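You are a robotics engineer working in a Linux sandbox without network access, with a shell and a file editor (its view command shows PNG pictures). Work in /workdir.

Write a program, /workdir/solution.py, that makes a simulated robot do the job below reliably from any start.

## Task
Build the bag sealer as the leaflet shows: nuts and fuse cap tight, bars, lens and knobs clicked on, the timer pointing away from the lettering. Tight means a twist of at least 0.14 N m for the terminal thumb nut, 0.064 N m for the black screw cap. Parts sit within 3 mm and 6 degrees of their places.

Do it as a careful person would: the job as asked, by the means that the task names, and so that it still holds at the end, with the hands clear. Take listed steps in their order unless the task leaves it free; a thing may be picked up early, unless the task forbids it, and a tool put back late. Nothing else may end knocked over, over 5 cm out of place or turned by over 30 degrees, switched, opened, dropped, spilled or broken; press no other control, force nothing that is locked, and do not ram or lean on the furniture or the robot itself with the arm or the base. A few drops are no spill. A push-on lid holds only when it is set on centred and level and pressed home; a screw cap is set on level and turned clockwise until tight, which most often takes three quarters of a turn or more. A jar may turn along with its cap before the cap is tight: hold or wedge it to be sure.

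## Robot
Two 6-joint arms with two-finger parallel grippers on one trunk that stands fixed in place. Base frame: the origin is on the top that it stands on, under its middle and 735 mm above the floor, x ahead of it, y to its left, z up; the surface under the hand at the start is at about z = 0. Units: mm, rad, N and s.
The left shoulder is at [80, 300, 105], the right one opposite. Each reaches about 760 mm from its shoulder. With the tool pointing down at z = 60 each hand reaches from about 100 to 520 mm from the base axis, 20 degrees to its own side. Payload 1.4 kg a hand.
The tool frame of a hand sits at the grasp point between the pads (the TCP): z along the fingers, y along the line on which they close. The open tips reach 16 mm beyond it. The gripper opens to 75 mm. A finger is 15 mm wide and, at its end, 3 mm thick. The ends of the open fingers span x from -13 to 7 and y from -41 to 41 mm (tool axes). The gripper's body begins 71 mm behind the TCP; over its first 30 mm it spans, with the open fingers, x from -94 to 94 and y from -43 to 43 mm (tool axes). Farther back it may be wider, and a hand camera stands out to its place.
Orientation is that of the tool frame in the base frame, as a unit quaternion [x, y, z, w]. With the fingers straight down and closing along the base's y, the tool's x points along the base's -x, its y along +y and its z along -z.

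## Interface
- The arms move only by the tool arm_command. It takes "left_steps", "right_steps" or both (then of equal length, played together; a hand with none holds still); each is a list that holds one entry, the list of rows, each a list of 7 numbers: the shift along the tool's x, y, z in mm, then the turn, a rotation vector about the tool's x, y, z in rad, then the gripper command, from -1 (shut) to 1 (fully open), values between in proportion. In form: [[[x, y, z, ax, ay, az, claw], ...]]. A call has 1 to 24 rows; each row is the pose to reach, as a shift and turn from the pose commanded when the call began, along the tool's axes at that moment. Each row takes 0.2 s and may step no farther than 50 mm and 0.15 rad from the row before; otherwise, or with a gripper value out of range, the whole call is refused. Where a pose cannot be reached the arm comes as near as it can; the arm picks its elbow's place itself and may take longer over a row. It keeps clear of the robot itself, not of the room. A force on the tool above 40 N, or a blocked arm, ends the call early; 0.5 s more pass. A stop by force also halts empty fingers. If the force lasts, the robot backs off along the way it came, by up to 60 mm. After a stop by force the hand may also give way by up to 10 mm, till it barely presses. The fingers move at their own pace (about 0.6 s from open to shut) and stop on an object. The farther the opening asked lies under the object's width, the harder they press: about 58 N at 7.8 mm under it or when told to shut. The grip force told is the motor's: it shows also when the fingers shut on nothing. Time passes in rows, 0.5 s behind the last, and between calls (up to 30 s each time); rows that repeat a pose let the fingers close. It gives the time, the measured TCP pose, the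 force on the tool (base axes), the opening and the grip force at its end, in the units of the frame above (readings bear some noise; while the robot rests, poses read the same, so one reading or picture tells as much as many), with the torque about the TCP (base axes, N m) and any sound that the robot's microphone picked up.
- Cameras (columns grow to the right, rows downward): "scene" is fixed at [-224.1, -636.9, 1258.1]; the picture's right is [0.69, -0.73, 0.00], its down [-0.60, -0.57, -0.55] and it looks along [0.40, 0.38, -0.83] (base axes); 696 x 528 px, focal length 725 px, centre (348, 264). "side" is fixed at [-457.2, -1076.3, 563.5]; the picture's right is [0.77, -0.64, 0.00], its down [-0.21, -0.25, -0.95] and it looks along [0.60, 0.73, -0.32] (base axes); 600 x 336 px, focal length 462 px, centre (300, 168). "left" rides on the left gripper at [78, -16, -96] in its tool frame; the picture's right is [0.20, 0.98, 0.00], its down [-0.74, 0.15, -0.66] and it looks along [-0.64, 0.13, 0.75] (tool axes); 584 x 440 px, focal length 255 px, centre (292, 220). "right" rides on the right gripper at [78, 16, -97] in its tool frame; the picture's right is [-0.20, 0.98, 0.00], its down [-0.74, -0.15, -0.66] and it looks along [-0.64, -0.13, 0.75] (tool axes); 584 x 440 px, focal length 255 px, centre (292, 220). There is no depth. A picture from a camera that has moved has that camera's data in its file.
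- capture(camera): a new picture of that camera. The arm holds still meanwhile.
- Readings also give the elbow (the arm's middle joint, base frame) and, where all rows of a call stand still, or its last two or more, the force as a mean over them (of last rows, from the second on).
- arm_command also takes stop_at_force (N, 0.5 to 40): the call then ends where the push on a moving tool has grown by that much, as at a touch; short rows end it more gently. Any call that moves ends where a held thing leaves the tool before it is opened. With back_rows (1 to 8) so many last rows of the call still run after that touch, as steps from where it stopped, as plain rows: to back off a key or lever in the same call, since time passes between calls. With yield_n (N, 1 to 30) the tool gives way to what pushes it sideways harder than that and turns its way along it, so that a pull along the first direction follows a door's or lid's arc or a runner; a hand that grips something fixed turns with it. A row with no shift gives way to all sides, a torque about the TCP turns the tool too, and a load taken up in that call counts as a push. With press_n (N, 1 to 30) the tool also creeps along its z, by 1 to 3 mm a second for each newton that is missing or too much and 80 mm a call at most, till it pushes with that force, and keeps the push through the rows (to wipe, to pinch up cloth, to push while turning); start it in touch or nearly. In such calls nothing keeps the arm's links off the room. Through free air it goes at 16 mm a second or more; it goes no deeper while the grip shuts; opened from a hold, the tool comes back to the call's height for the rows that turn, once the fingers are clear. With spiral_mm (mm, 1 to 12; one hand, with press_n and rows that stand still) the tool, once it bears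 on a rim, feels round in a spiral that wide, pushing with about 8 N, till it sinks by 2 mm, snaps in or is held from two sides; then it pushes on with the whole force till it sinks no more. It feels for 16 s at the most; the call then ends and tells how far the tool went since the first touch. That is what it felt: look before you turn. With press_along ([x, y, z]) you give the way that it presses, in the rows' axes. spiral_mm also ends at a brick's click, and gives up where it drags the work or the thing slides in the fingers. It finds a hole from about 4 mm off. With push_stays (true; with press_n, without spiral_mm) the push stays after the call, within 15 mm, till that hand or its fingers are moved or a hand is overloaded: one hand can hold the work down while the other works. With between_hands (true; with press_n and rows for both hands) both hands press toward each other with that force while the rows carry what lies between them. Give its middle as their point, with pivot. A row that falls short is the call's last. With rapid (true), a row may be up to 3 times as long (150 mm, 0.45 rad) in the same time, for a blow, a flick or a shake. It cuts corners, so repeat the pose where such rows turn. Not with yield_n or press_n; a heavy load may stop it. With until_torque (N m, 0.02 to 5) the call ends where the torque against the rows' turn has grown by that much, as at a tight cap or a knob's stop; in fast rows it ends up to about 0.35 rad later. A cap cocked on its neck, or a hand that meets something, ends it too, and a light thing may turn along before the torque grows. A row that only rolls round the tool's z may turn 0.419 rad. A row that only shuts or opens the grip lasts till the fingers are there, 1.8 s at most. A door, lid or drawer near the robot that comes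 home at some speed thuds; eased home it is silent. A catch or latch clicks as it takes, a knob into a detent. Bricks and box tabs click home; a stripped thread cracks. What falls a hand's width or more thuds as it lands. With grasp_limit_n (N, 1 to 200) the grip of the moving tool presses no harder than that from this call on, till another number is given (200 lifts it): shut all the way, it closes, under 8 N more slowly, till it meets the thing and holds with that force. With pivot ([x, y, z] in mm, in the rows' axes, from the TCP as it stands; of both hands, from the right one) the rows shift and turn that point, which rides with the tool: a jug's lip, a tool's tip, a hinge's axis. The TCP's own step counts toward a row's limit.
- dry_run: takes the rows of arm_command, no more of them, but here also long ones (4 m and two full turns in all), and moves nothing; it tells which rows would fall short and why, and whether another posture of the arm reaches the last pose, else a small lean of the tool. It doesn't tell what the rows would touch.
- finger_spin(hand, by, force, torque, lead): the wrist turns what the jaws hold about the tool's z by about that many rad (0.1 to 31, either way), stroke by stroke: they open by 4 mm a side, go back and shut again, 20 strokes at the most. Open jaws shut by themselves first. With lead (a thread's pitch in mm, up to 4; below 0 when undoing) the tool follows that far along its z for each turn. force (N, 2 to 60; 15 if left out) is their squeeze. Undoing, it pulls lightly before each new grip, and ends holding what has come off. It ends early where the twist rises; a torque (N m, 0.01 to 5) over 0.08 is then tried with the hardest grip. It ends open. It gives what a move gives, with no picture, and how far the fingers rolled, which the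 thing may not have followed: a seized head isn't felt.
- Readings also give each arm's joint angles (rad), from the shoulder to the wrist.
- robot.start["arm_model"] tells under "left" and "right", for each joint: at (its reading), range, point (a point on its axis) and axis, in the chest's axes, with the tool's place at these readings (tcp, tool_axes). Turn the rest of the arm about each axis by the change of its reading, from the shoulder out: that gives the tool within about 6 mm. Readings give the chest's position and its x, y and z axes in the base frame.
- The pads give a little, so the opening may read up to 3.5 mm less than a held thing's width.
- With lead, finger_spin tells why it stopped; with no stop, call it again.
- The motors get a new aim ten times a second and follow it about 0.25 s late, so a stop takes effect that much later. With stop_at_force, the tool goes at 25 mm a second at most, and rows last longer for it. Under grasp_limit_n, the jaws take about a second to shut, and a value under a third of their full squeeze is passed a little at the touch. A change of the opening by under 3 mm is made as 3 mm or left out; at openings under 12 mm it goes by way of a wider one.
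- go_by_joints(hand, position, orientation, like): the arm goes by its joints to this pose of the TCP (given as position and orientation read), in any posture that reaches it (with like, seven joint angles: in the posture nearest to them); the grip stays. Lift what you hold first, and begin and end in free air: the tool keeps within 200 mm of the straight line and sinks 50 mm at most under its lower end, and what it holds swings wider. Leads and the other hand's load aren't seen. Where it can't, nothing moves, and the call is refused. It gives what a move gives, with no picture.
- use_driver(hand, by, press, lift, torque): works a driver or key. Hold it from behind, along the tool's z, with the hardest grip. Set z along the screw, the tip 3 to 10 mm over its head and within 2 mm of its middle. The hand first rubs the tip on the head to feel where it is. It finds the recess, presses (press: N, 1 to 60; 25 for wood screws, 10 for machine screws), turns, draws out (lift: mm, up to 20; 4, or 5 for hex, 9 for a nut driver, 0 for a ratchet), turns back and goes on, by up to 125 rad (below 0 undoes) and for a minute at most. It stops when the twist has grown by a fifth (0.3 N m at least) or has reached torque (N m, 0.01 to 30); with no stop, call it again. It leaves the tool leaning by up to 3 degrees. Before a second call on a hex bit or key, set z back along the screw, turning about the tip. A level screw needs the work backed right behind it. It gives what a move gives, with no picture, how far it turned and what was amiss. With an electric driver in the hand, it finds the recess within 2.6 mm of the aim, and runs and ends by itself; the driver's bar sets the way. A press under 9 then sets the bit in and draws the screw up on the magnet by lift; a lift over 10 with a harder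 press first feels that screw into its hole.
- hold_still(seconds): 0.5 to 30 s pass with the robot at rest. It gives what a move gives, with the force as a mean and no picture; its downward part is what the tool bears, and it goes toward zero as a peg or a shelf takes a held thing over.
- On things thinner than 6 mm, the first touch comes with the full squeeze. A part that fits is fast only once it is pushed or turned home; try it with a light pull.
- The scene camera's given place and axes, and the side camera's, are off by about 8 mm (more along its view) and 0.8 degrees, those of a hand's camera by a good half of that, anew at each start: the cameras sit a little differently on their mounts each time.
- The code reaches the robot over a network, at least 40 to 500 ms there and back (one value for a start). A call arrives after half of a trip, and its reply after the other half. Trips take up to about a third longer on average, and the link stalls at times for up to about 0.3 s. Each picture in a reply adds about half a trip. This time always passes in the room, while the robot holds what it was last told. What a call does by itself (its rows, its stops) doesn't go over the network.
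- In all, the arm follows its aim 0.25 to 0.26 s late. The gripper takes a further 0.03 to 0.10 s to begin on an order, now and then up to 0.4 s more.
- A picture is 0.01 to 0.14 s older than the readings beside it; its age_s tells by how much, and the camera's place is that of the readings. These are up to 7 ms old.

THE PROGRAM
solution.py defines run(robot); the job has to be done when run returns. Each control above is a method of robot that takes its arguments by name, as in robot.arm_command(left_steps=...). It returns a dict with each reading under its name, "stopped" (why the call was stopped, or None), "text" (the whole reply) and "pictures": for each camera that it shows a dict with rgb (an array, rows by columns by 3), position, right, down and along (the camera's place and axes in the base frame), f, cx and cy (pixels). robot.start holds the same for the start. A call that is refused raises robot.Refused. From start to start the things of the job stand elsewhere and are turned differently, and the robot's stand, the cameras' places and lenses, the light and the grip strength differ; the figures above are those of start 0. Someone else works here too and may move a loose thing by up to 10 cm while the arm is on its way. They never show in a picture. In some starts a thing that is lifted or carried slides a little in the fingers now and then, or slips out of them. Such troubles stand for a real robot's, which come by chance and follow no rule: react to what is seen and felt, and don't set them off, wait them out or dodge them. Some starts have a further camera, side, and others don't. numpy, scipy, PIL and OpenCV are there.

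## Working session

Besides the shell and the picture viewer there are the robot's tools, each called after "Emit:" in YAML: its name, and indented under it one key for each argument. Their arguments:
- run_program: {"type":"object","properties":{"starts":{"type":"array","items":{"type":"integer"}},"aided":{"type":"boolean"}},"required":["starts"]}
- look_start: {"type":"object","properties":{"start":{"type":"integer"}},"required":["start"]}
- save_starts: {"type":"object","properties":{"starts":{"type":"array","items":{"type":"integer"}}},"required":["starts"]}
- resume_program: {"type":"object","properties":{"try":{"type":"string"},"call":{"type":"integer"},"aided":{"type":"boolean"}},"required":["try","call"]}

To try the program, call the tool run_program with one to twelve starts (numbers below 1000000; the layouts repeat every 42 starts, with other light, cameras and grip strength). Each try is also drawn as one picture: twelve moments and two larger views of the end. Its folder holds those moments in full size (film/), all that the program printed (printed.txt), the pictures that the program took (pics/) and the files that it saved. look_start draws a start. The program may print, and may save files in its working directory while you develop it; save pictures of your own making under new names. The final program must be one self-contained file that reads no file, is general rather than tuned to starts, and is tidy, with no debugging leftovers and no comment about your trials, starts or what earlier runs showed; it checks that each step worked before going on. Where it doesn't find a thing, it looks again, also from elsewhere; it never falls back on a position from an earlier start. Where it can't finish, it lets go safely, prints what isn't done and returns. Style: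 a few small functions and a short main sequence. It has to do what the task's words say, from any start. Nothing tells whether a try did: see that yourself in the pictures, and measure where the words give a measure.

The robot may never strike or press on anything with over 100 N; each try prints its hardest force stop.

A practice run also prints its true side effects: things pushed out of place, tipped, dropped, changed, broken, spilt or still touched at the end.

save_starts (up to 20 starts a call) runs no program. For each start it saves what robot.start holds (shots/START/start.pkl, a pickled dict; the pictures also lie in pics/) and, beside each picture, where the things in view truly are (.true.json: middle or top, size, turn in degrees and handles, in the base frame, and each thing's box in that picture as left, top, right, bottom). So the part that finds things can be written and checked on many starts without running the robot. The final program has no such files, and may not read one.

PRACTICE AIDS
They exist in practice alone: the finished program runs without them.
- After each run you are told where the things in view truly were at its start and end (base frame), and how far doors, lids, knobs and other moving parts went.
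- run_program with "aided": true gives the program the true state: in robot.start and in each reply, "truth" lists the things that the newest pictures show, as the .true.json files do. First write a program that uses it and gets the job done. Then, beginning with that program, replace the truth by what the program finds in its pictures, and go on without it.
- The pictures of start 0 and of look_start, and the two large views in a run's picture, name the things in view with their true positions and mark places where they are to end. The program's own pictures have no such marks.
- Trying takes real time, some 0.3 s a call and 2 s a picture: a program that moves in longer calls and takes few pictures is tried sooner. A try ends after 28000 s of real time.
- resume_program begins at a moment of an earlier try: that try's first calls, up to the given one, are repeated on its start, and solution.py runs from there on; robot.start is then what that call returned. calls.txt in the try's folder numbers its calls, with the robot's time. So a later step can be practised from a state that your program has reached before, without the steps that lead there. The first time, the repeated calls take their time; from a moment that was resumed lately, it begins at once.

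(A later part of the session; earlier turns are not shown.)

```bash
cd /workdir && cat src/a_geom* src/b_kin* src/c_see*
```

```text
"""Builds the bag sealer with two soft arms, guided by the hand cameras."""
import functools
import itertools
from dataclasses import dataclass

import cv2
import numpy as np
from scipy.linalg import block_diag
from scipy.spatial import ConvexHull
from scipy.spatial.transform import Rotation

# ---------------------------------------------------------------- poses (4 x 4, mm)

X, Y, Z = np.eye(3)
rad = np.radians
norm = np.linalg.norm
inv = np.linalg.inv


def unit(v):
    return v / np.maximum(norm(v, axis=-1, keepdims=True), 1e-9)


def pose(shift=(0, 0, 0), turn=(0, 0, 0)):
    """A pose from a shift and a rotation vector, or many from many."""
    shift, turn = np.broadcast_arrays(shift, np.asarray(turn, float))
    T = np.zeros(shift.shape[:-1] + (4, 4))
    T[..., :3, :3] = Rotation.from_rotvec(turn.reshape(-1, 3).copy()).as_matrix().reshape(turn.shape + (3,))
    T[..., :3, 3], T[..., 3, 3] = shift, 1
    return T


def at(x=0.0, y=0.0, z=0.0):
    return pose(np.stack(np.broadcast_arrays(x, y, z), -1))


def turn(axis, degrees):
    return pose(turn=np.multiply.outer(rad(degrees), axis))


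def place(T, points):
    """Points moved by a pose, or by each of many poses."""
    shift = T[:3, 3] if T.ndim == 2 else T[..., None, :3, 3]
    return np.asarray(points, float) @ T[..., :3, :3].swapaxes(-1, -2) + shift


def twist(T):
    """Shift and rotation vector of a pose: the reverse of pose()."""
    return np.r_[T[:3, 3], Rotation.from_matrix(T[:3, :3]).as_rotvec()]


def moved(T, step):
    return T @ pose(step[..., :3], step[..., 3:])


def adjoint(T):
    """Takes a twist from the frame T to the frame that T is given in."""
    R = T[..., :3, :3]
    return np.block([[R, np.cross(T[..., :3, 3:], R, axis=-2)], [np.zeros_like(R), R]])


def doubt(mm, degrees, frame=np.eye(4)):
    """Covariance of a pose that may be shifted along and turned about the axes of a frame."""
    root = adjoint(frame) * np.r_[np.ones(3) * mm, np.ones(3) * rad(degrees)]
    return root @ root.T


def angle(u, v):
    return np.degrees(np.arccos(np.clip(unit(u) @ unit(v), -1, 1)))


# ---------------------------------------------------------------- shapes made of convex solids

class Solid:
    """The convex hull of some points, in one of the colours."""

    def __init__(self, points, colour):
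        self.points, self.colour = np.asarray(points, float), colour
        hull = ConvexHull(self.points)
        face, corner = np.nonzero(hull.neighbors > np.arange(len(hull.neighbors))[:, None])
        normals = np.stack([hull.equations[face, :3], hull.equations[hull.neighbors[face, corner], :3]], 1)
        ends = np.stack([hull.simplices[face, (corner + k) % 3] for k in (1, 2)], 1)
        bent = (normals[:, 0] * normals[:, 1]).sum(1) < 0.99999
        self.ends, self.normals = ends[bent], normals[bent]
        self.planes = np.unique(hull.equations.round(5), axis=0)


def box(xs, ys, zs, colour, fillet=0.0, frame=np.eye(4)):
    corners = np.array(list(itertools.product(xs, ys, zs)), float)
    if fillet:
        out = np.sign(corners - corners.mean(0))
        ball = unit(np.array([d for d in itertools.product((0, 1), repeat=3) if any(d)], float))
        corners = (corners[:, None] + fillet * out[:, None] * (ball - 1)).reshape(-1, 3)
    return Solid(place(frame, corners), colour)


def lathe(profile, colour, frame=np.eye(4), sides=20):
    """A solid of revolution about the frame's z, from (radius, z) pairs."""
    a = np.arange(sides) * 2 * np.pi / sides
    grow = 1 + (np.pi / sides) ** 2 / 3
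    rings = [np.c_[grow * r * np.cos(a), grow * r * np.sin(a), np.full(sides, z)] for r, z in profile]
    return Solid(place(frame, np.vstack(rings)), colour)


def rod(radius, z0, z1, colour, frame=np.eye(4)):
    return lathe([(radius, z0), (radius, z1)], colour, frame, 12 if radius < 4 else 20)


class Shape:
    """A rigid thing made of solids, in its own frame."""

    def __init__(self, solids):
        self.solids = solids
        self.points = np.vstack([s.points for s in solids])
        first = np.cumsum([0] + [len(s.points) for s in solids])
        self.ends = np.vstack([s.ends + k for s, k in zip(solids, first)])
        self.normals = np.vstack([s.normals for s in solids])
        self.owner = np.concatenate([np.full(len(s.ends), k) for k, s in enumerate(solids)])
        self.colours = np.array([s.colour for s in solids])
        self.crease = (self.normals[:, 0] * self.normals[:, 1]).sum(1) < 0.6
        self.lo = np.array([s.points.min(0) for s in solids])
        self.hi = np.array([s.points.max(0) for s in solids])

    def cast(self, eye, targets):
        """Where the rays from eye first hit (1 is at the target), and which solid."""
        rays = targets - eye
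        first, hit = np.full(len(rays), np.inf), np.full(len(rays), -1)
        slope = 1 / np.where(np.abs(rays) < 1e-9, 1e-9, rays)
        a, b = (self.lo - eye)[:, None] * slope, (self.hi - eye)[:, None] * slope
        near = np.minimum(a, b).max(2) <= np.maximum(a, b).min(2)
        for k in np.flatnonzero(near.any(1)):
            planes, i = self.solids[k].planes, np.flatnonzero(near[k])
            rate = rays[i] @ planes[:, :3].T
            t = -(planes[:, :3] @ eye + planes[:, 3]) / np.where(np.abs(rate) < 1e-9, 1e-9, rate)
            enter = np.where(rate < -1e-9, t, -np.inf).max(1)
            good = (enter <= np.where(rate >= -1e-9, t, np.inf).min(1)) & (enter > 0) & (enter < first[i])
            first[i[good]], hit[i[good]] = enter[good], k
        return first, hit

    def sample(self, spacing):
        """Points along the edges."""
        a, b = self.points[self.ends.T]
        counts = np.ceil(norm(b - a, axis=1) / spacing).astype(int) + 1
        points = np.vstack([np.linspace(p, q, n) for p, q, n in zip(a, b, counts)])
        return points[np.unique(np.round(points * 2 / spacing), axis=0, return_index=True)[1]]


# ---------------------------------------------------------------- kinematics

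JOINTS = [0, 1, 3, 4, 5, 6]
DOWN = turn(Y, 180)


class Chain:
    """One arm: a swivel, three parallel joints and a wrist of two crossing axes."""

    def __init__(self, model, chest):
        self.zero = np.array(model["at"])[JOINTS]
        self.limits = np.array(model["range"])[JOINTS]
        self.axes = unit(np.array(model["axis"])[JOINTS])
        self.points = np.array(model["point"])[JOINTS] + chest
        self.tool = pose(np.add(model["tcp"], chest), Rotation.from_matrix(np.transpose(model["tool_axes"])).as_rotvec())
        square = np.r_[0, self.zero[1:4], np.pi / 2, 0]
        self.tool, self.axes, self.points = self.links(square)
        self.zero = square
        along = np.linalg.lstsq(np.c_[self.axes[4], -self.axes[5]], self.points[5] - self.points[4], rcond=None)[0]
        self.wrist = self.points[4] + along[0] * self.axes[4]

    def links(self, q):
        """The tool's pose, and each joint's axis and a point on it."""
        T, axes, points = np.broadcast_to(np.eye(4), q.shape[:-1] + (4, 4)), [], []
        for axis, point, change in zip(self.axes, self.points, (q - self.zero).T):
            axes.append(T[..., :3, :3] @ axis)
            points.append(T[..., :3, :3] @ point + T[..., :3, 3])
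            T = T @ pose(point, np.multiply.outer(change, axis)) @ pose(-point)
        return T @ self.tool, np.stack(axes, -2), np.stack(points, -2)

    def jacobian(self, q):
        """Twist of the tool, in its own axes, for each joint."""
        T, axes, points = self.links(q)
        R = T[..., :3, :3]
        return np.concatenate([np.cross(axes, T[..., None, :3, 3] - points) @ R, axes @ R], -1).swapaxes(-1, -2)

    def forward(self, q):
        return self.links(q)[0]

    def solve(self, poses):
        """Joint angles for many poses, and how far each is inside the joints' ranges."""
        M = np.reshape(poses, (-1, 4, 4)) @ inv(self.tool)
        wrist = M[:, :3, :3] @ self.wrist + M[:, :3, 3]
        out = wrist - self.points[0]
        swivel = np.arctan2(out[:, 1], out[:, 0])
        R = (pose(turn=np.outer(-swivel, Z)) @ M)[:, :3, :3]
        basis = Rotation.from_matrix(np.c_[self.axes[4], self.axes[1], np.cross(self.axes[4], self.axes[1])])
        pitch, lean, roll = (basis.inv() * Rotation.from_matrix(R) * basis).as_euler("YXZ").T
        flat = lambda v: v[..., 0] - 1j * v[..., 2]
        shoulder, elbow, hand = flat(self.points[1:4] - self.points[0])
        reach = np.hypot(out[:, 0], out[:, 1]) - 1j * out[:, 2] - shoulder
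        reach -= (flat(self.wrist - self.points[0]) - hand) * np.exp(1j * pitch)
        upper, fore = elbow - shoulder, hand - elbow
        cosine = (abs(reach) ** 2 - abs(upper) ** 2 - abs(fore) ** 2) / (2 * abs(upper * fore))
        bend = np.arccos(np.clip(cosine, -1, 1)) - np.angle(fore / upper)
        lift = np.angle(reach / (upper + fore * np.exp(1j * bend)))
        roll *= np.sign(basis.apply(Z) @ self.axes[5])
        q = self.zero + np.c_[swivel * self.axes[0, 2], lift, bend, pitch - lift - bend, lean, roll]
        room = np.minimum(q - self.limits[:, 0], self.limits[:, 1] - q).min(1)
        return q, np.minimum(room, 3 * (1 - abs(cosine)))


# ---------------------------------------------------------------- colours

TABLE = np.array([130.0, 106.0, 80.0])
# darkest tone, lightest tone and tolerance, under a light that shows the table top as TABLE
TONES = np.array([
    [50, 40, 28, 200, 168, 130, 7],
    [22, 40, 42, 100, 172, 184, 9],
    [8, 8, 8, 80, 78, 76, 7],
    [25, 24, 22, 255, 252, 248, 16],
    [26, 17, 3, 245, 190, 65, 13],
    [90, 86, 80, 265, 255, 240, 8],
    [22, 28, 38, 100, 122, 150, 7],
    [65, 66, 65, 215, 220, 220, 7],
    [54, 35, 17, 210, 150, 90, 7],
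    [95, 52, 27, 255, 172, 102, 12],
    [90, 48, 8, 240, 138, 25, 12],
    [70, 20, 17, 215, 62, 52, 12],
    [90, 85, 75, 245, 234, 213, 6]], np.float32)
WOOD, TEAL, BLACK, STEEL, BRASS, WHITE, BLUE, GREY, TAN, COPPER, ORANGE, RED, CREAM = range(len(TONES))


def mismatch(rgb, colour):
    """How far pixels are from a colour, in units of its tolerance."""
    tone = TONES[colour]
    span, rest = tone[..., 3:6] - tone[..., :3], rgb - tone[..., :3]
    share = np.clip((rest * span).sum(-1) / (span * span).sum(-1), 0, 1)
    return norm(rest - share[..., None] * span, axis=-1) / tone[..., 6] * 160 / (rgb.max(-1) + 40)


def likeness(rgb, colour):
    return 1 / (1 + (mismatch(rgb, colour) / 1.6) ** 4)


def table_tone(rgb):
    """The colour of the wood in a picture, if it shows enough of it."""
    pixels = rgb[::4, ::4].reshape(-1, 3).astype(float)
    red, green, blue = np.log(pixels + 12).T
    wood = (abs(red - green - 0.24) < 0.14) & (abs(blue - green + 0.32) < 0.18)
    return [np.median(pixels[wood], 0)] if wood.mean() > 0.1 else []


# ---------------------------------------------------------------- fitting shapes to pictures

class View:
    """A picture, the pose of its camera, and the things that stand before the lens."""

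    def __init__(self, picture, gain, T, near=()):
        self.rgb = cv2.GaussianBlur(picture["rgb"].astype(np.float32), (0, 0), 0.6) * gain.astype(np.float32)
        self.f, self.centre = picture["f"], np.array([picture["cx"], picture["cy"]]) - 0.5
        self.size = np.array(self.rgb.shape[1::-1]) * [1, 0.76]
        self.T, self.near = T, list(near)

    def pixels(self, points):
        """The pixels of points in the base frame, and whether the picture takes them in."""
        C = place(inv(self.T), points)
        uv = self.f * C[..., :2] / np.maximum(C[..., 2:], 5.0) + self.centre
        return uv, (C[..., 2] > 20) & (uv > 3).all(-1) & (uv < self.size - 4).all(-1)

    def colours(self, uv):
        uv = uv.astype(np.float32)
        return cv2.remap(self.rgb, uv[..., 0], uv[..., 1], cv2.INTER_LINEAR, borderMode=cv2.BORDER_REPLICATE)

    def cast(self, things, points):
        """What the camera sees toward each point: how many mm beyond it, and in which colour."""
        eye = self.T[:3, 3]
        first, colour = np.full(len(points), np.inf), np.full(len(points), WOOD)
        for shape, T in things + [(shape, self.T @ U) for shape, U in self.near]:
            share, solid = shape.cast(place(inv(T), eye), place(inv(T), points))
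            colour = np.where(share < first, shape.colours[solid], colour)
            first = np.minimum(first, share)
        return (first - 1) * norm(points - eye, axis=1), colour


def outline(view, shape, T, count):
    """Points on the edges of a shape that face the camera: their edges and places."""
    eye = inv(T)[:3] @ view.T[:, 3]
    a, b = shape.points[shape.ends.T]
    facing = ((eye - a)[:, None] * shape.normals).sum(2) > 0
    edge = np.flatnonzero((facing[:, 0] != facing[:, 1]) | (facing.all(1) & shape.crease))
    a, b = a[edge], b[edge]
    sight = (a + b) / 2 - eye
    length = view.f * norm(np.cross(b - a, sight), axis=1) / (sight * sight).sum(1)
    total = np.cumsum(length)
    spacing = max(1.5, total[-1] / count)
    marks = np.arange(spacing / 2, total[-1], spacing)
    k = np.searchsorted(total, marks)
    points = place(T, a[k] + (b - a)[k] * ((total[k] - marks) / length[k])[:, None])
    shown = view.pixels(points)[1]
    return edge[k][shown], points[shown]


class Edges:
    """The visible edge points of a shape, and where across each the picture shows an edge of that kind."""

    def __init__(self, view, shape, T, others, reach, count):
        edge, points = outline(view, shape, T, count)
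        sight = points - view.T[:3, 3]
        along = np.diff(shape.points[shape.ends[edge]], axis=1)[:, 0] @ T[:3, :3].T
        out = unit(np.cross(along, sight))
        out *= np.where((out * (shape.normals[edge].sum(1) @ T[:3, :3].T)).sum(1) < 0, -1, 1)[:, None]
        pixel = sight @ view.T[:3, 2:3] / view.f
        things = [(shape, T), *others]
        clear = view.cast(things, points)[0] > -0.7
        beyond, behind = view.cast(things, points + 1.5 * pixel * out)
        keep = clear & (beyond > -8)
        self.edge, self.points, pixel, out = edge[keep], points[keep], pixel[keep], out[keep]
        self.offset = self.weight = np.zeros((0, 1))
        across = out @ view.T[:3, :2]
        self.slope = out / pixel / norm(across, axis=1, keepdims=True)
        if len(out):
            self.search(view, unit(across), shape.colours[shape.owner[self.edge]], behind[keep], reach)

    def search(self, view, across, inside, outside, reach):
        steps = np.arange(-reach - 2, reach + 2.1, 0.5)
        line = view.pixels(self.points)[0][:, None] + steps[:, None] * across[:, None]
        aside = (across[:, ::-1] * [1, -1])[:, None]
        rgb = sum(view.colours(line + k * aside) for k in (-0.8, 0, 0.8)) / 3
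        change = norm(rgb[:, 2:] - rgb[:, :-2], axis=2)[:, 2:-2]
        before, here, after = change[:, :-2], change[:, 1:-1], change[:, 2:]
        offset = steps[4:-4] + 0.25 * (before - after) / np.minimum(before - 2 * here + after, -1e-6)
        strength = np.clip(here / (rgb[:, 4:-4].mean(2) + 25) / 0.12, 0, 1) ** 1.5 * ((here >= before) & (here > after))
        mirror = (inside == STEEL) & (outside != STEEL)
        wrong = mismatch(rgb, np.where(mirror, outside, inside)[:, None])
        inner, outer = wrong[:, :-8], wrong[:, 8:]
        inner, outer = np.where(mirror[:, None], (outer, inner), (inner, outer))
        border = np.clip(1.6 * (outer - inner) / (outer + 1), 0, 1)
        crease = 0.5 / (1 + (np.maximum(inner, outer) / 2.5) ** 4)
        weight = strength * np.where((inside == outside)[:, None], crease, np.maximum(border, 0.2 * crease))
        best = np.argsort(-weight + 1e-3 * abs(steps[4:-4]), axis=1)[:, :8]
        self.offset, self.weight = np.take_along_axis(offset, best, 1), np.take_along_axis(weight, best, 1)

    def pull(self, shift, blur):
        """Where each point should lie, given its present shift in pixels, and how sure that is."""
        weight = self.weight * np.exp(-0.5 * (np.clip((self.offset - shift[:, None]) / blur, -9, 9)) ** 2)
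        total = weight.sum(1)
        return (weight * self.offset).sum(1) / (total + 1e-12), total / (total + 0.2)


@dataclass
class Sight:
    """A shape in a picture. H tells how the numbers sought move it; it may also be off by slack."""
    view: View
    shape: Shape
    T: np.ndarray
    others: list
    H: np.ndarray
    slack: np.ndarray


@dataclass
class Fit:
    """The step found and the share of edge points that bear it out: for all sights together, and for each."""
    step: np.ndarray
    support: float
    steps: np.ndarray = None
    supports: list = None
    T: np.ndarray = None


def align(sights, cov, count=500, blur=20.0, mean=None):
    """The step of the numbers sought that lays the shapes' edges on those of the pictures, from coarse to fine."""
    mean = np.zeros(len(cov)) if mean is None else mean
    steps, eye = np.zeros((len(sights), 6)), np.eye(6)
    blur = np.clip(max(image_doubt(s.shape, s.T, s.H @ cov @ s.H.T + s.slack, s.view) for s in sights), 1.0, blur)
    while True:
        poses = [moved(s.T, step) for s, step in zip(sights, steps)]
        edges = [Edges(s.view, s.shape, T, s.others, int(2.5 * blur) + 1, count) for s, T in zip(sights, poses)]
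        slopes = [np.c_[e.slope @ s.T[:3, :3], np.cross(e.points - T[:3, 3], e.slope) @ s.T[:3, :3]]
                  for s, e, T in zip(sights, edges, poses)]
        start, last = steps.copy(), blur < 1.5
        for blur in np.geomspace(blur, max(0.8, blur / 2.5), 7):
            terms, sure = [], []
            for s, e, J, step, base in zip(sights, edges, slopes, steps, start):
                target, weight = e.pull(J @ (step - base), blur)
                sure.append(weight)
                weighted = J.T * weight / max(1.0, blur) ** 2
                terms.append(np.linalg.solve(eye + weighted @ J @ s.slack, weighted @ np.c_[J, target + J @ base]))
            common = np.linalg.solve(np.eye(len(cov)) + cov @ sum(s.H.T @ t[:, :6] @ s.H for s, t in zip(sights, terms)),
                                     mean + cov @ sum(s.H.T @ t[:, 6] for s, t in zip(sights, terms)))
            steps = np.array([s.H @ common + s.slack @ (t[:, 6] - t[:, :6] @ s.H @ common) for s, t in zip(sights, terms)])
        if last:
            support = lambda weights: weights.sum() / (len(weights) + 5)
            return Fit(common, support(np.concatenate(sure)), steps, [support(weights) for weights in sure])


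def fit(shape, T, cov, views, others=(), slack=(0, 0), count=500):
    """The pose near T at which the pictures show a shape; each camera may be off by slack (mm, degrees)."""
    found = align([Sight(view, shape, T, others, np.eye(6), doubt(*slack, inv(T) @ view.T)) for view in views], cov, count)
    found.T = moved(T, found.step)
    return found


def image_doubt(shape, T, cov, view):
    """By about how many pixels a pose's doubt moves the shape in a picture."""
    points = shape.points[view.pixels(place(T, shape.points))[1]][::7]
    if not len(points):
        return 0.0
    values, vectors = np.linalg.eigh(cov)
    roots = (vectors * np.sqrt(np.abs(values))).T
    here = view.pixels(place(T, points))[0]
    shifts = np.array([view.pixels(place(moved(T, root), points))[0] - here for root in roots])
    return np.sqrt(np.median((shifts ** 2).sum((0, 2))) / 2)
```

```bash
cd /workdir && cat src/d_models* src/e_cal* src/f_arm*
```

```text
# ---------------------------------------------------------------- the gripper and the things of the job

def fingers(gap, grow=0.0):
    """Two wedges, from sections: z, back x, offset of the pad, thickness."""
    sections = [(15.8 + grow, -4.5, 0, 2.6), (10.5, -9.7, 0, 3.9), (-8.5, -25.4, 0.65, 5.9), (-53, -68, 4.9, 20.1), (-61.5, -76, 5.15, 20.2)]
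    shape = Shape([Solid([(x, side * (gap / 2 + y), z) for z, back, pad, thick in sections[k:k + 2]
                          for x, y in ((6 + grow, pad - grow), (6 + grow, pad + thick + grow),
                                       (back - grow, 0.77 * pad - grow), (back - grow, pad + 0.7 * thick + grow))], BLACK)
                   for side in (-1, 1) for k in range(4)])
    z = shape.points[shape.ends, 2]
    shape.crease &= (abs(z[:, 0] - z[:, 1]) > 1) | (z.max(1) < -61)
    return shape


DECK = 62.0
SEAL, HINGE = at(68, 12, DECK), at(-150, 12, DECK + 30)
SPRING_PEG, HOLDER, LAMP, DIAL = at(-48, 12, DECK), at(-40, -37, DECK), at(12, -40, DECK), at(-98, -33, DECK)
SOCKET = at(-65, -80)


def body_shape():
    """The sealer's body: x runs from the hinge to the seal, and the lettering faces -y."""
    solids = [box((-175, 175), (-54.85, 54.85), (3.1, DECK), TEAL, 4.1),
              lathe([(4.7, 0), (4.7, 14.2), (3.6, 17.7)], STEEL, SPRING_PEG),
              rod(10.9, 0, 5.2, BLACK, HOLDER), rod(7, 5.2, 19.2, BLACK, HOLDER),
              lathe([(4.4, 0), (4.4, 6), (3, 8.8)], CREAM, LAMP),
              rod(6, 0, 1.8, STEEL, DIAL), lathe([(2.85, 1.8), (2.85, 10.2), (2, 12.6)], STEEL, DIAL, 12)]
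    for k in range(8):
        half = 1.0 if k else 1.6
        solids.append(box((16.1, 20.8), (-half, half), (0, 0.3), WHITE, frame=DIAL @ turn(Z, 90 - k * 270 / 7)))
    cheek = [(13.7 * np.cos(a), 13.7 * np.sin(a)) for a in np.linspace(0, np.pi, 11)] + [(-13.7, -30), (13.7, -30)]
    saddle = [(0, -30), (0, -17.1), (9.8, -7.1), (16.9, -7.1), (16.9, -30)]
    for half in (np.eye(4), turn(Z, 180)):
        seal, hinge = SEAL @ half, HINGE @ half
        solids += [box((-50, 50), (16.1, 26.5), (0, 1.4), STEEL, frame=seal),
                   box((65.55, 68.45), (-10.3, 10.3), (0, 6.4), STEEL, frame=seal),
                   rod(6.9, 0, 15.7, BRASS, seal @ at(82)), rod(2.3, 15.7, 32.2, BRASS, seal @ at(82)),
                   Solid(place(hinge, [(x, y, z) for x, z in cheek for y in (13.75, 19.55)]), TEAL),
                   Solid(place(hinge, [(x, y, z) for x, z in saddle for y in (-13.6, 13.6)]), TEAL)]
        for side in (-1, 1):
            solids += [box((55.8, 65.55), (7.75 * side, 10.3 * side), (0, 6.4), STEEL, frame=seal),
                       lathe([(2.05, 1.4), (2.05, 9.3), (1.2, 11.2)], STEEL, seal @ at(36 * side, 18.8), 12)]
    return Shape(solids)


def tray_outline(colour):
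    """Only the outline of a tray, since its rim shows several lines close together."""
    shape = Shape([box((-105, 105), (-120, 120), (0, 10.3), colour, 1.2)])
    shape.crease[:] = False
    return shape


def tray_shape(colour):
    solids = [box((-104, 104), (-119, 119), (1, 6), colour)]
    for k in (-1, 1):
        solids += [box((-105, 105), (116 * k, 120 * k), (0, 10.3), colour), box((101 * k, 105 * k), (-120, 120), (0, 10.3), colour)]
    if colour == BLUE:
        solids += [box((x - 3, x + 3), (17, 47), (6, 15), BLUE) for x in (-50, 50)]
        solids += [rod(radius, 6, top, BLUE, at(x, -75)) for x, radius, top in ((-60, 1.7, 11), (0, 1.7, 11), (60, 4, 18))]
    else:
        solids += [box((50, 70), (y - 2, y + 2), (6, 15), GREY) for y in (-9, 16)] + [rod(8, 6, 14, GREY, SOCKET)]
    return Shape(solids)


def hole(radius, z, colour, frame=np.eye(4)):
    """The mouth of a hole, as a flat spot on a face."""
    return lathe([(radius, z - 0.15), (radius, z + 0.15)], colour, frame, 14)


LEAFLET = Shape([box((0, 1.5), (-212, 212), (1, 300), WHITE, frame=turn(Y, 27.5))])
REST = Shape([box((15, 215), (-25, 25), (-26, -7), TAN)])
SIDES, ACROSS = (-1, 1), turn(X, 90)
SHAPES = {name: Shape(solids) for name, solids in {
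    "insulator": [box((-64.9, 64.9), (-6.9, 6.9), (0.2, 15.9), WHITE)],
    "strip": [box((-75, 75), (-3.05, 3.05), (0.5, 1.1), STEEL), *(rod(7.7, 0.2, 3.6, COPPER, at(82 * k)) for k in SIDES),
              *(hole(3.65, 3.6, STEEL, at(82 * k)) for k in SIDES)],
    "nut": [rod(6, 0, 4.5, BRASS), rod(10.35, 4.5, 14, BRASS), hole(3.5, 14, BRASS)],
    "cover": [box((-54.1, 54.1), (-9.55, 9.55), (0.7, 19.6), TAN),
              *(box((-54.1, 54.1), (9.55 * k, 15.2 * k), (0.3, 0.9), TAN) for k in SIDES)],
    "bar": [box((-50, 50), (-7.8, 7.8), (0, 8), STEEL), box((-12.7, 12.7), (-4.7, 4.7), (6.5, 30), BLACK, 1.5),
            *(hole(3, 8, STEEL, at(36 * k)) for k in SIDES)],
    "spring": [rod(8.4, 0.5, 40.5, STEEL)],
    "fuse": [rod(2.9, 0, 6, STEEL), rod(2.85, 6, 26, CREAM), rod(2.9, 26, 32, STEEL)],
    "timer": [lathe([(13.95, 0), (13.95, 16.3), (13.3, 18)], CREAM), box((-0.95, 0.95), (2, 12), (17, 18.1), BLACK), hole(4, 0, CREAM)],
    "lens": [lathe([(7.75, 0), (7.75, 10), (7.3, 12.5), (5.4, 15), (2, 16.4)], ORANGE), hole(5, 0, ORANGE)],
    "cap": [lathe([(11.55, 0.1), (11.55, 26.2), (10.75, 29.8)], BLACK)],
    "lever": [box((5, 289.8), (-12.7, 12.7), (-5.9, 10.5), TEAL, 1.2), rod(12.1, -12.6, 12.6, TEAL, ACROSS),
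              box((-39, -9), (-12.65, 12.65), (-2.2, 16.5), STEEL, 1.2),
              lathe([(4.8, 10.5), (4.8, 19.6), (4, 22.5)], STEEL, at(262), 12)],
    "pin": [rod(8.7, 0, 17.9, RED), lathe([(2.7, 0), (2.7, -43.5), (1.4, -45.9)], STEEL, sides=12)],
    "knob": [rod(9, 0, 17, BLACK), lathe([(14, 17), (19.45, 21.3), (19.45, 29.8), (17.05, 34)], BLACK)]}.items()}


# ---------------------------------------------------------------- calibration of the arms on the things that stand still

FLAW_MEAN = np.r_[np.zeros(6), 0.006, 0.005, 0.014, 0, 0, -1, 0, -0.013, 0, np.zeros(6)]
FLAW_SIZE = np.r_[0.02, 0.01, 0.01, 0.035, 0.03, 0.04, [0.008] * 3, 5, 2.5, 1.2, 0.006, 0.006, 0.004, [0.7] * 3, [0.004] * 3]
PLAY = np.array([3.4, 1.2, 1.0, 1.2, 1.5, 2.3]) / 1000


def flaw_slopes(chain, q):
    """How joint offsets, sag and a displaced base or hand put the tool off its reading."""
    T, axes, points = chain.links(q)
    J = chain.jacobian(q)
    lever = (np.cross(Z, T[..., None, :3, 3] - points) * axes).sum(-1)[..., None, :] / 300
    return np.concatenate([J, (J * lever)[..., 1:4], adjoint(inv(T) @ at(*chain.points[0, :2])), 0 * J + np.eye(6)], -1)


# ---------------------------------------------------------------- one arm

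STICTION = np.array([8, 17, 11, 10, 13, 14]) / 1000
UP = np.array([0, -1.0, 0, 0, 0, 0])


class Trouble(Exception):
    """A step did not work."""


class Arm:
    """An arm and its camera. Poses are true ones, except for read and aim, which are those of the motors."""

    def __init__(self, robot, side):
        self.robot, self.side, self.flaws = robot, side, FLAW_MEAN
        self.chain = Chain(robot.start["arm_model"][side], np.array(robot.start["chest position"]))
        self.claw, self.kicks = 1.0, 2.0 * np.array([STICTION, STICTION])
        self.note(robot.start)
        self.aim = self.read
        self.given = self.mount = inv(self.read) @ camera_pose(robot.start["pictures"][side])
        self.gain, self.offset = np.ones(3), np.zeros(6)
        self.load = self.hold = self.grip = None

    def note(self, reply):
        side = self.side
        self.q = np.array(reply[side + "_joint angles"])[JOINTS]
        self.read = pose(reply[side + "_position"], Rotation.from_quat(reply[side + "_orientation"]).as_rotvec())
        self.gap, self.reply = reply[side + "_finger_gap"], reply

    def flaw(self, q):
        return flaw_slopes(self.chain, q) @ self.flaws + self.offset

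    @property
    def lag(self):
        return np.linalg.lstsq(self.chain.jacobian(self.q), twist(inv(self.read) @ self.aim), rcond=None)[0]

    @property
    def geared(self):
        """The reading, less the play of the gears toward the side that each motor pulls to."""
        return moved(self.read, -self.chain.jacobian(self.q) @ (PLAY * np.tanh(self.lag / 0.004)))

    @property
    def tool(self):
        return moved(self.geared, self.flaw(self.q))

    def solve(self, poses):
        """The joint readings that truly bring the tool to these poses, and the room that the joints have left."""
        q, room = self.chain.solve(poses)
        for _ in range(2):
            q, room = self.chain.solve(poses @ inv(moved(np.eye(4), self.flaw(q))))
        return q, room

    def forward(self, q):
        return moved(self.chain.forward(q), self.flaw(q))

    def send(self, aims, **options):
        """Plays the aims as rows. True if all of them ran."""
        for first in range(0, len(aims), 24):
            rows = [[*map(float, twist(inv(self.aim) @ aim)), self.claw] for aim in aims[first:first + 24]]
            self.note(self.robot.arm_command(**{self.side + "_steps": [rows]}, **options))
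            self.aim = aims[first:first + 24][-1]
            if self.reply["stopped"] or "out of reach" in self.reply["text"]:
                self.aim = self.read
                return False
        return True

    def follow(self, path, pace=30.0):
        """Goes through the joint angles of a path, easing in and out, at pace mm a row at most."""
        for goal in path:
            start = self.chain.solve(self.aim)[0][0]
            between = self.chain.forward(np.linspace(start, goal, 21))
            steps = np.array([twist(inv(a) @ b) for a, b in zip(between, between[1:])])
            rows = int(25 * max(norm(steps[:, :3], axis=1).max() / pace, norm(steps[:, 3:], axis=1).max() / 0.14)) + 1
            share = np.arange(1, rows + 1) / rows
            share -= 0.22 * np.sin(2 * np.pi * share) / (2 * np.pi)
            if not self.send(self.chain.forward(start + np.outer(share, goal - start))):
                raise Trouble(f"the {self.side} arm was stopped on its way")

    def open(self, gap):
        self.claw = min(1.0, 2 * gap / 75 - 1)
        self.send([self.aim])

    def shut(self, force):
        self.claw = -1.0
        self.send([self.aim], grasp_limit_n=force)

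    def raised(self, tool, height):
        """The joint angles that lift a pose: straight up where the arm can, else by the shoulder."""
        q, room = self.solve(np.array([at(0, 0, height) @ tool, tool]))
        return q[0] if room[0] > 0.06 else self.swung(tool, height)

    def swung(self, tool, height):
        return self.solve(tool)[0][0] + UP * height / norm(tool[:2, 3] - self.chain.points[0, :2])

    def creep(self, goal, pace=5.0):
        """Goes a short way to these joint angles, leading each joint past its friction."""
        change = goal - self.chain.solve(self.geared)[0][0]
        change *= abs(change) > 0.002
        rows = int(max(norm(self.chain.jacobian(self.q)[:3] @ change) / pace, abs(change).max() / 0.05)) + 1
        start, lead = self.chain.solve(self.read)[0][0], np.sign(change) * STICTION
        ramp = start + lead + np.outer(np.r_[1:rows + 1, rows] / rows, change)
        return self.send(self.chain.forward(np.vstack([ramp, start + change])))

    def anchor(self):
        """Makes sure that the motors aim where they are thought to, which a stop or a press leaves in doubt."""
        self.note(self.robot.go_by_joints(hand=self.side, position=self.aim[:3, 3].tolist(),
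                                          orientation=Rotation.from_matrix(self.aim[:3, :3]).as_quat().tolist()))

    def settle(self, goal, points, tolerance):
        """Brings points that ride with the tool to where they are at the goal: roughly, then across z with the wrist."""
        for _ in range(14):
            tool, J = self.tool, self.chain.jacobian(self.q)
            miss, error = place(goal, points) - place(tool, points), twist(inv(tool) @ goal)
            across = norm(miss[:, :2], axis=1).max()
            if across > 3.5 or abs(miss[:, 2]).max() > 2.2 or norm(error[3:]) > 0.035:
                change = np.linalg.lstsq(J, error, rcond=None)[0]
                self.nudge(change * (abs(change) > 0.003))
            elif across > tolerance:
                moves = (J[:3, 3:].T[:, None] + np.cross(J[3:, 3:].T[:, None], points)) @ tool[:2, :3].T
                change = np.linalg.lstsq(np.vstack([moves.reshape(3, -1).T, np.diag([10, 10, 20])]),
                                         np.r_[miss[:, :2].ravel(), 0, 0, 0], rcond=None)[0]
                self.nudge(np.r_[0, 0, 0, change * (abs(change) > 0.0008)])
            else:
                return True
        return False

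    def nudge(self, change):
        """Turns the joints a little: by leading them past their friction, or for the least steps by a short kick."""
        J, before, way, lag = self.chain.jacobian(self.q), self.geared, np.sign(change), self.lag
        side, small = (change > 0).astype(int), (abs(change) < 0.006) & (change != 0)
        rest = np.where((change == 0) & (abs(lag) < 0.5 * STICTION), lag, change)
        lead = rest + ~small * way * STICTION
        kick = np.where(small, way * self.kicks[side, range(6)] + 2.5 * change, lead)
        self.send(moved(self.read, np.array([kick, lead, lead, rest, rest]) @ J.T))
        short = way * (change - np.linalg.lstsq(J, twist(inv(before) @ self.geared), rcond=None)[0])
        self.kicks[side, range(6)] += small * np.clip(1.2 * short, -0.004, 0.004)

    def look(self):
        picture = self.robot.capture(camera=self.side)["pictures"][self.side]
        view = View(picture, self.gain, self.tool @ self.mount, [(fingers(self.gap, 0.7), inv(self.mount))])
        view.arm, view.read, view.slopes = self, self.geared, flaw_slopes(self.chain, self.q)
        return view


def camera_pose(picture):
    axes = np.transpose([picture[name] for name in ("right", "down", "along")])
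    return pose(picture["position"], Rotation.from_matrix(axes).as_rotvec())
```

```bash
cd /workdir && cat src/g_plan* src/h_cell*
```

```text
# ---------------------------------------------------------------- the parts, how each may be held, and where it goes

class Thing:
    def __init__(self, name, shape, T=None, outline=None):
        self.name, self.shape, self.T, self.outline = name, shape, T, outline or shape


@dataclass
class Grip:
    """A point of a part between the pads, the hand's pose on the part, and the part's width there."""
    contact: np.ndarray
    tool: np.ndarray
    width: float
    cost: float
    final: bool


RESTS = {"insulator": (0, 90), "strip": (0,), "bar": (0, 98), "spring": (0, 90), "fuse": (0, 90), "lever": (0,), "pin": (90,), "knob": (0, 120, 180)}


class Part(Thing):
    """
    seat: its place on the body. depth: how far above that it first meets the body. turns: its symmetry about z.
    holds: (x, z, width, roll) of the places to grip it by; those with a roll serve only to turn it over.
    """

    def __init__(self, name, seat, depth, turns, holds, squeeze, push=0.0, twist=0.0):
        super().__init__(name, SHAPES[name])
        self.seat, self.depth, self.squeeze, self.push, self.twist = seat, depth, squeeze, push, twist
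        self.points = self.shape.sample(5)
        self.middle = (self.shape.points.min(0) + self.shape.points.max(0)) / 2
        self.round = np.ptp(self.shape.points[:, 0]) < 90
        self.symmetries = turn(Z, np.arange(turns) * 360 / turns)
        self.rests = RESTS.get(name, (0, 90, 180))
        self.perches = {"lever": (13, 0), "strip": (9, 0)}.get(name, (0,))
        self.steady = False
        self.grips = []
        spins = [0] if turns > 1 else range(0, 360, 15 if self.round else 180)
        tilts = np.arange(-30, 31, 7.5) if name == "lever" else np.arange(-180, 180, 7.5)
        for (k, (x, z, width, *roll)), spin, inset in itertools.product(enumerate(holds), spins, (7, 11, 13)):
            tools = at(x, 0, z) @ turn(Z, spin + sum(roll)) @ turn(Y, tilts + 180) @ at(1, 0, -inset)
            cost = 0.25 * (k > 0) + 0.3 * (inset > 7) + 1.2 * (inset > 11)
            self.grips += [Grip(np.array([x, 0, z]), tool, width, cost, not roll) for tool in tools]


def parts():
    """The parts in the leaflet's order."""
    along = lambda z, width, *xs: [(x, z, width) for x in xs]
    lever = HINGE @ turn(Y, -9.5)
    return [Part("insulator", SEAL, 6.4, 2, along(10.5, 14, 0, -22, 22), 30),
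            Part("strip", SEAL @ at(0, 0, 22), 10.2, 2, along(0.8, 6, 0, -25, 25, -64, 64), 15),
            *(Part("nut", SEAL @ at(82 * k, 0, 19.3), 12.9, 24, [(0, 10, 20.7)], 30, twist=0.14) for k in SIDES),
            Part("cover", SEAL, 16.8, 2, along(13.5, 19, 0, -20, 20), 15),
            *(Part("bar", SEAL @ at(0, 18.8 * k, 1.4), 9.8, 2, [(0, 25, 9.4), (0, 23, 25.4, 90)], 58, push=20) for k in (1, -1)),
            Part("spring", SPRING_PEG, 17.7, 24, [(0, 31, 17)], 15),
            Part("fuse", HOLDER @ at(0, 0, 2), 17.2, 24, [(0, 27, 6)], 15),
            Part("timer", DIAL @ at(0, 0, 1.8), 10.8, 1, [(0, 11, 28)], 58, push=20),
            Part("lens", LAMP, 8.8, 24, [(0, 7.5, 15.5)], 40, push=20),
            Part("cap", HOLDER @ at(0, 0, 5.2), 28, 24, [(0, 20, 23)], 30, twist=0.064),
            Part("lever", lever, 25, 1, along(3.5, 25.4, 60, 40, 85), 58),
            Part("pin", HINGE @ at(0, -19.6) @ ACROSS, 46, 24, [(0, 11, 17.4)], 58, push=20),
            Part("knob", lever @ at(262, 0, 10.5), 12, 24, [(0, 26, 39)], 58, push=20)]


# ---------------------------------------------------------------- free room

BULK = Shape([*(box((-94, 94), (y, y + 21.5), (-101, -71), BLACK) for y in (-43, 0, 21.5)), box((-94, 100), (-55, 55), (-130, -101), BLACK),
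              lathe([(30, -225), (62, -190), (62, -145)], BLACK, at(-44), 8)]).sample(14)


@functools.cache
def finger_points(gap):
    return fingers(gap).sample(3.5)


class Ground:
    """The heights of the things on the table, in cells of 1 mm."""
    corner, size = np.array([-150, -750]), np.array([950, 1550])

    def __init__(self, things):
        self.grown = {0: np.zeros(self.size, np.float32)}
        for thing in things:
            for solid in thing.shape.solids:
                ends = place(thing.T, solid.points)[:, :2] - self.corner
                (x0, y0), (x1, y1) = np.clip([ends.min(0) - 1, ends.max(0) + 2], 0, self.size).astype(int)
                a, b, c, d = np.float32(solid.planes @ inv(thing.T) @ at(*self.corner)).T[..., None, None]
                x, y = np.ogrid[x0:x1, y0:y1]
                level = -(a * np.float32(x) + b * np.float32(y) + d) / np.where(abs(c) < 1e-4, 1e-4, c)
                upper = c.ravel() > -1e-4
                top, cells = level[upper].min(0), self.grown[0][x0:x1, y0:y1]
                np.maximum(cells, np.where(top >= level[~upper].max(0), top, 0), out=cells)

    def heights(self, points, margin):
        """The height of all that lies within the margin of each point."""
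        if margin not in self.grown:
            self.grown[margin] = cv2.dilate(self.grown[0], np.ones((2 * margin + 1,) * 2, np.uint8))
        cells = np.clip(points[..., :2] - self.corner + 0.5, 0, self.size - 1).astype(int)
        return self.grown[margin][cells[..., 0], cells[..., 1]]

    def gap(self, points, margin):
        return (points[..., 2] - self.heights(points, margin)).min(-1)

    def clearance(self, tools, gap, margin, load=np.zeros((0, 3))):
        """By how much the hand and its load keep the margin at each of the poses."""
        points, bulk = np.vstack([finger_points(round(gap)), load]), max(margin, 7)
        return np.minimum(self.gap(place(tools, points), margin) - margin, self.gap(place(tools, BULK), bulk) - bulk)

    def opening(self, tool, width):
        """The widest useful opening of the fingers round something this wide."""
        return next((width + extra for extra in (16, 12, 9) if self.clearance(tool, width + extra, 2) > -1), width + 6)


# ---------------------------------------------------------------- choosing grips and ways

def effort(arm, tools, ground, width):
    """How awkward each pose is for a hand that opens round something this wide; endless where it cannot be taken."""
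    lean = np.degrees(np.arccos(np.clip(-tools[..., 2, 2], -1, 1)))
    cost = (lean / 30) ** 2 + (tools[..., 2, 1] / 0.25) ** 2
    good = (lean < 62) & (abs(tools[..., 2, 1]) < 0.6)
    if good.any():
        room = arm.chain.solve(tools[good] @ inv(moved(np.eye(4), arm.flaw(arm.chain.zero))))[1]
        cost[good] += (0.25 / np.maximum(room, 0.01)) ** 2
        good[good] = room > 0.09
    if good.any():
        tight = np.minimum(ground.clearance(tools[good], width, 1), ground.clearance(tools[good], width + 6, 1))
        cost[good] += 1.5 * (ground.clearance(tools[good], width + 12, 3) < -1) + 0.7 * (tight < 1.5)
        good[good] = tight > 0
    return np.where(good, cost, np.inf)


def options(arm, part, T, ground):
    """For each of a part's grips: which of its symmetric poses at T suits the arm best, and at what cost."""
    poses = T @ part.symmetries
    tools, widths = poses @ np.array([grip.tool for grip in part.grips])[:, None], np.array([grip.width for grip in part.grips])
    cost = np.zeros(tools.shape[:2])
    for width in set(widths):
        cost[widths == width] = effort(arm, tools[widths == width], ground, width)
    return poses[cost.argmin(1)], cost.min(1) + [grip.cost for grip in part.grips]


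# ---------------------------------------------------------------- the work cell

SURVEY = [(0, 340, 175, 9, 0), (0, 430, 150, 13, 0), (25, 430, 150, 13, 0), (40, 340, 175, 9, 0), (15, 340, 175, 9, 0),
          (35, 230, 175, 5, 0), (30, 180, 165, 3, 100), (-10, 230, 175, 5, 0), (-30, 180, 165, 3, -100), (-55, 230, 175, 5, 0),
          (-70, 330, 175, 9, 0), (-45, 340, 175, 9, 0), (-30, 430, 150, 13, 0), (-15, 340, 175, 9, 0)]
PARKED = (25, 300, 175, 9, 0)


def posture(arm, outward, radius, height, pitch, roll):
    """Joint angles for a hand that is swung outward from straight ahead, mirrored for the right arm."""
    k = 1 if arm.side == "left" else -1
    T = at(*arm.chain.points[0, :2]) @ turn(Z, outward * k) @ at(radius, 0, height) @ turn(Y, -pitch) @ turn(Z, roll * k) @ DOWN
    return arm.chain.solve(T)[0][0]


class Cell:
    """The two arms and all that is known to be on the table."""

    def __init__(self, robot):
        self.arms = [Arm(robot, side) for side in ("left", "right")]
        self.body, self.rest, self.parts = Thing("body", body_shape()), Thing("rest", REST), parts()
        self.trays = [Thing("tray", tray_shape(colour), outline=tray_outline(colour)) for colour in (BLUE, GREY)]
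        posts = [rod(55, 0, 900, BLACK, at(30, -20)), *(rod(45, 0, 300, BLACK, at(*arm.chain.points[0, :2])) for arm in self.arms)]
        self.obstacles = [Thing("posts", Shape(posts), np.eye(4))]
        self.views = []

    def things(self, *but):
        return [thing for thing in (self.body, *self.trays, self.rest, *self.parts) if thing.T is not None and thing not in but]

    def scenery(self, *but):
        return [(thing.shape, thing.T) for thing in self.things(*but)]

    def ground(self, *but):
        return Ground(self.things(*but) + self.obstacles)

    def level(self, points):
        """The height of the table, the tray or the body's deck under each point."""
        within = lambda thing, *half: (abs(place(inv(thing.T), points)[..., :2]) < half).all(-1)
        return np.maximum(DECK * within(self.body, 175, 55), 6 * (within(self.trays[0], 103, 118) | within(self.trays[1], 103, 118)))

    def survey(self):
        """Looks over the table with each hand, and finds each camera's colour cast and place on its hand."""
        for arm in self.arms:
            arm.anchor()
            arm.open(75)
            arm.follow([posture(arm, *PARKED)])
        for arm in self.arms:
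            views = []
            for stop in SURVEY:
                arm.follow([posture(arm, *stop)], 45)
                views.append(arm.look())
            arm.follow([posture(arm, *PARKED)], 45)
            arm.gain = TABLE / np.median([tone for view in views for tone in table_tone(view.rgb)], 0)
            for view in views:
                view.rgb *= arm.gain
                view.T, view.near = arm.given, []
            arm.mount = inv(fit(fingers(75), np.eye(4), doubt((2.5, 2.9, 6), 0.4, arm.given), views[::4]).T) @ arm.given
            for view in views:
                view.near = [(fingers(75, 0.7), inv(arm.mount))]
            self.views += views
        self.place_views()

    def place_views(self):
        for view in self.views:
            view.tool = moved(view.read, view.slopes @ view.arm.flaws)
            view.T = view.tool @ view.arm.mount

    def calibrate(self, marks, blurs):
        """Finds the flaws of both arms together with the places of some large things."""
        cov = block_diag(*[np.diag(FLAW_SIZE ** 2)] * 2, *[doubt((15, 15, 0.01), (0.001, 0.001, 4))] * len(marks))
        slots = np.split(np.eye(len(cov)), np.cumsum([len(FLAW_SIZE)] * 2 + [6] * len(marks))[:-1])
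        for blur in blurs:
            sights = []
            for view, (mark, slot) in itertools.product(self.views, zip(marks, slots[2:])):
                if view.pixels(place(mark.T, mark.outline.points))[1].mean() > 0.2:
                    frame = inv(mark.T) @ view.tool
                    H = slot - adjoint(frame) @ view.slopes @ slots[self.arms.index(view.arm)]
                    sights.append(Sight(view, mark.outline, mark.T, [(m.outline, m.T) for m in marks if m is not mark], H, doubt(0.5, 0.2, frame)))
            found = align(sights, cov, 400, blur, sum((FLAW_MEAN - arm.flaws) @ slot for arm, slot in zip(self.arms, slots)))
            for arm, slot in zip(self.arms, slots):
                arm.flaws = arm.flaws + slot @ found.step
            for mark, slot in zip(marks, slots[2:]):
                mark.T = moved(mark.T, slot @ found.step)
            self.place_views()
        log('calibrated', found.support)

    def travel(self, arm, goal):
        """Goes to these joint angles, with the shoulder raised on the way as far as the things on the table ask."""
        ground, start = self.ground(), arm.chain.solve(arm.aim)[0][0]
        load = place(arm.hold, arm.load.points) if arm.load else np.zeros((0, 3))
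        arm.offset = np.zeros(6)
        for lifts in sorted(itertools.product((0, 0.1, 0.2, 0.35, 0.5, 0.7), repeat=2), key=sum):
            path = np.array([start, goal]) + np.outer(lifts, UP)
            if ground.clearance(arm.forward(np.linspace(*path, 40)), arm.gap, 16, load).min() > 0:
                return arm.follow([q for q, lift in zip(path, lifts) if lift] + [goal])
        raise Trouble(f"the {arm.side} arm has no free way")

    def approach(self, arm, tool, least):
        """Goes to where the hand is safely above a pose, the other hand out of the way. Gives that height."""
        other = self.arms[arm is self.arms[0]]
        if abs(other.q - posture(other, *PARKED)).max() > 0.1:
            self.travel(other, posture(other, *PARKED))
        ground, load = self.ground(), place(arm.hold, arm.load.points) if arm.load else np.zeros((0, 3))
        height = next((h for h in range(least, 140, 10) if ground.clearance(arm.forward(arm.raised(tool, h)), arm.gap, 10, load) > 4), 140)
        self.travel(arm, arm.raised(tool, height))
        return height

    def locate(self, arm):
        """Takes a picture and corrects the hand's pose by how the body shows in it."""
        view, body, tool = arm.look(), self.body, arm.tool
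        others = self.scenery(body) + ([(arm.load.shape, tool @ arm.hold)] if arm.load else [])
        found = fit(body.shape, body.T, doubt(1.5, 0.5, inv(body.T) @ tool), [view], others, count=1500)
        change = twist(inv(tool) @ body.T @ inv(found.T) @ tool)
        log('    locate %.2f %d'%(found.support,found.points), change*DEG)
        arm.offset = arm.offset + change
        view.T = arm.tool @ arm.mount
        return view

    def measure(self, arm, view):
        """Finds how the part sits in the fingers."""
        part, tool = arm.load, arm.tool
        frame = inv(arm.taken) @ pose(place(arm.taken, arm.grip.contact))
        found = fit(part.shape, tool @ arm.taken, doubt((1, 0.2, 1), (1, 2, 0.7), frame), [view], self.scenery())
        arm.hold = inv(tool) @ found.T
        log('    measure %.2f %d'%(found.support,found.points), adjoint(inv(frame))@found.step*DEG)
        snap(view,[(part.shape,found.T),(self.body.shape,self.body.T)],'m_'+part.name)
```

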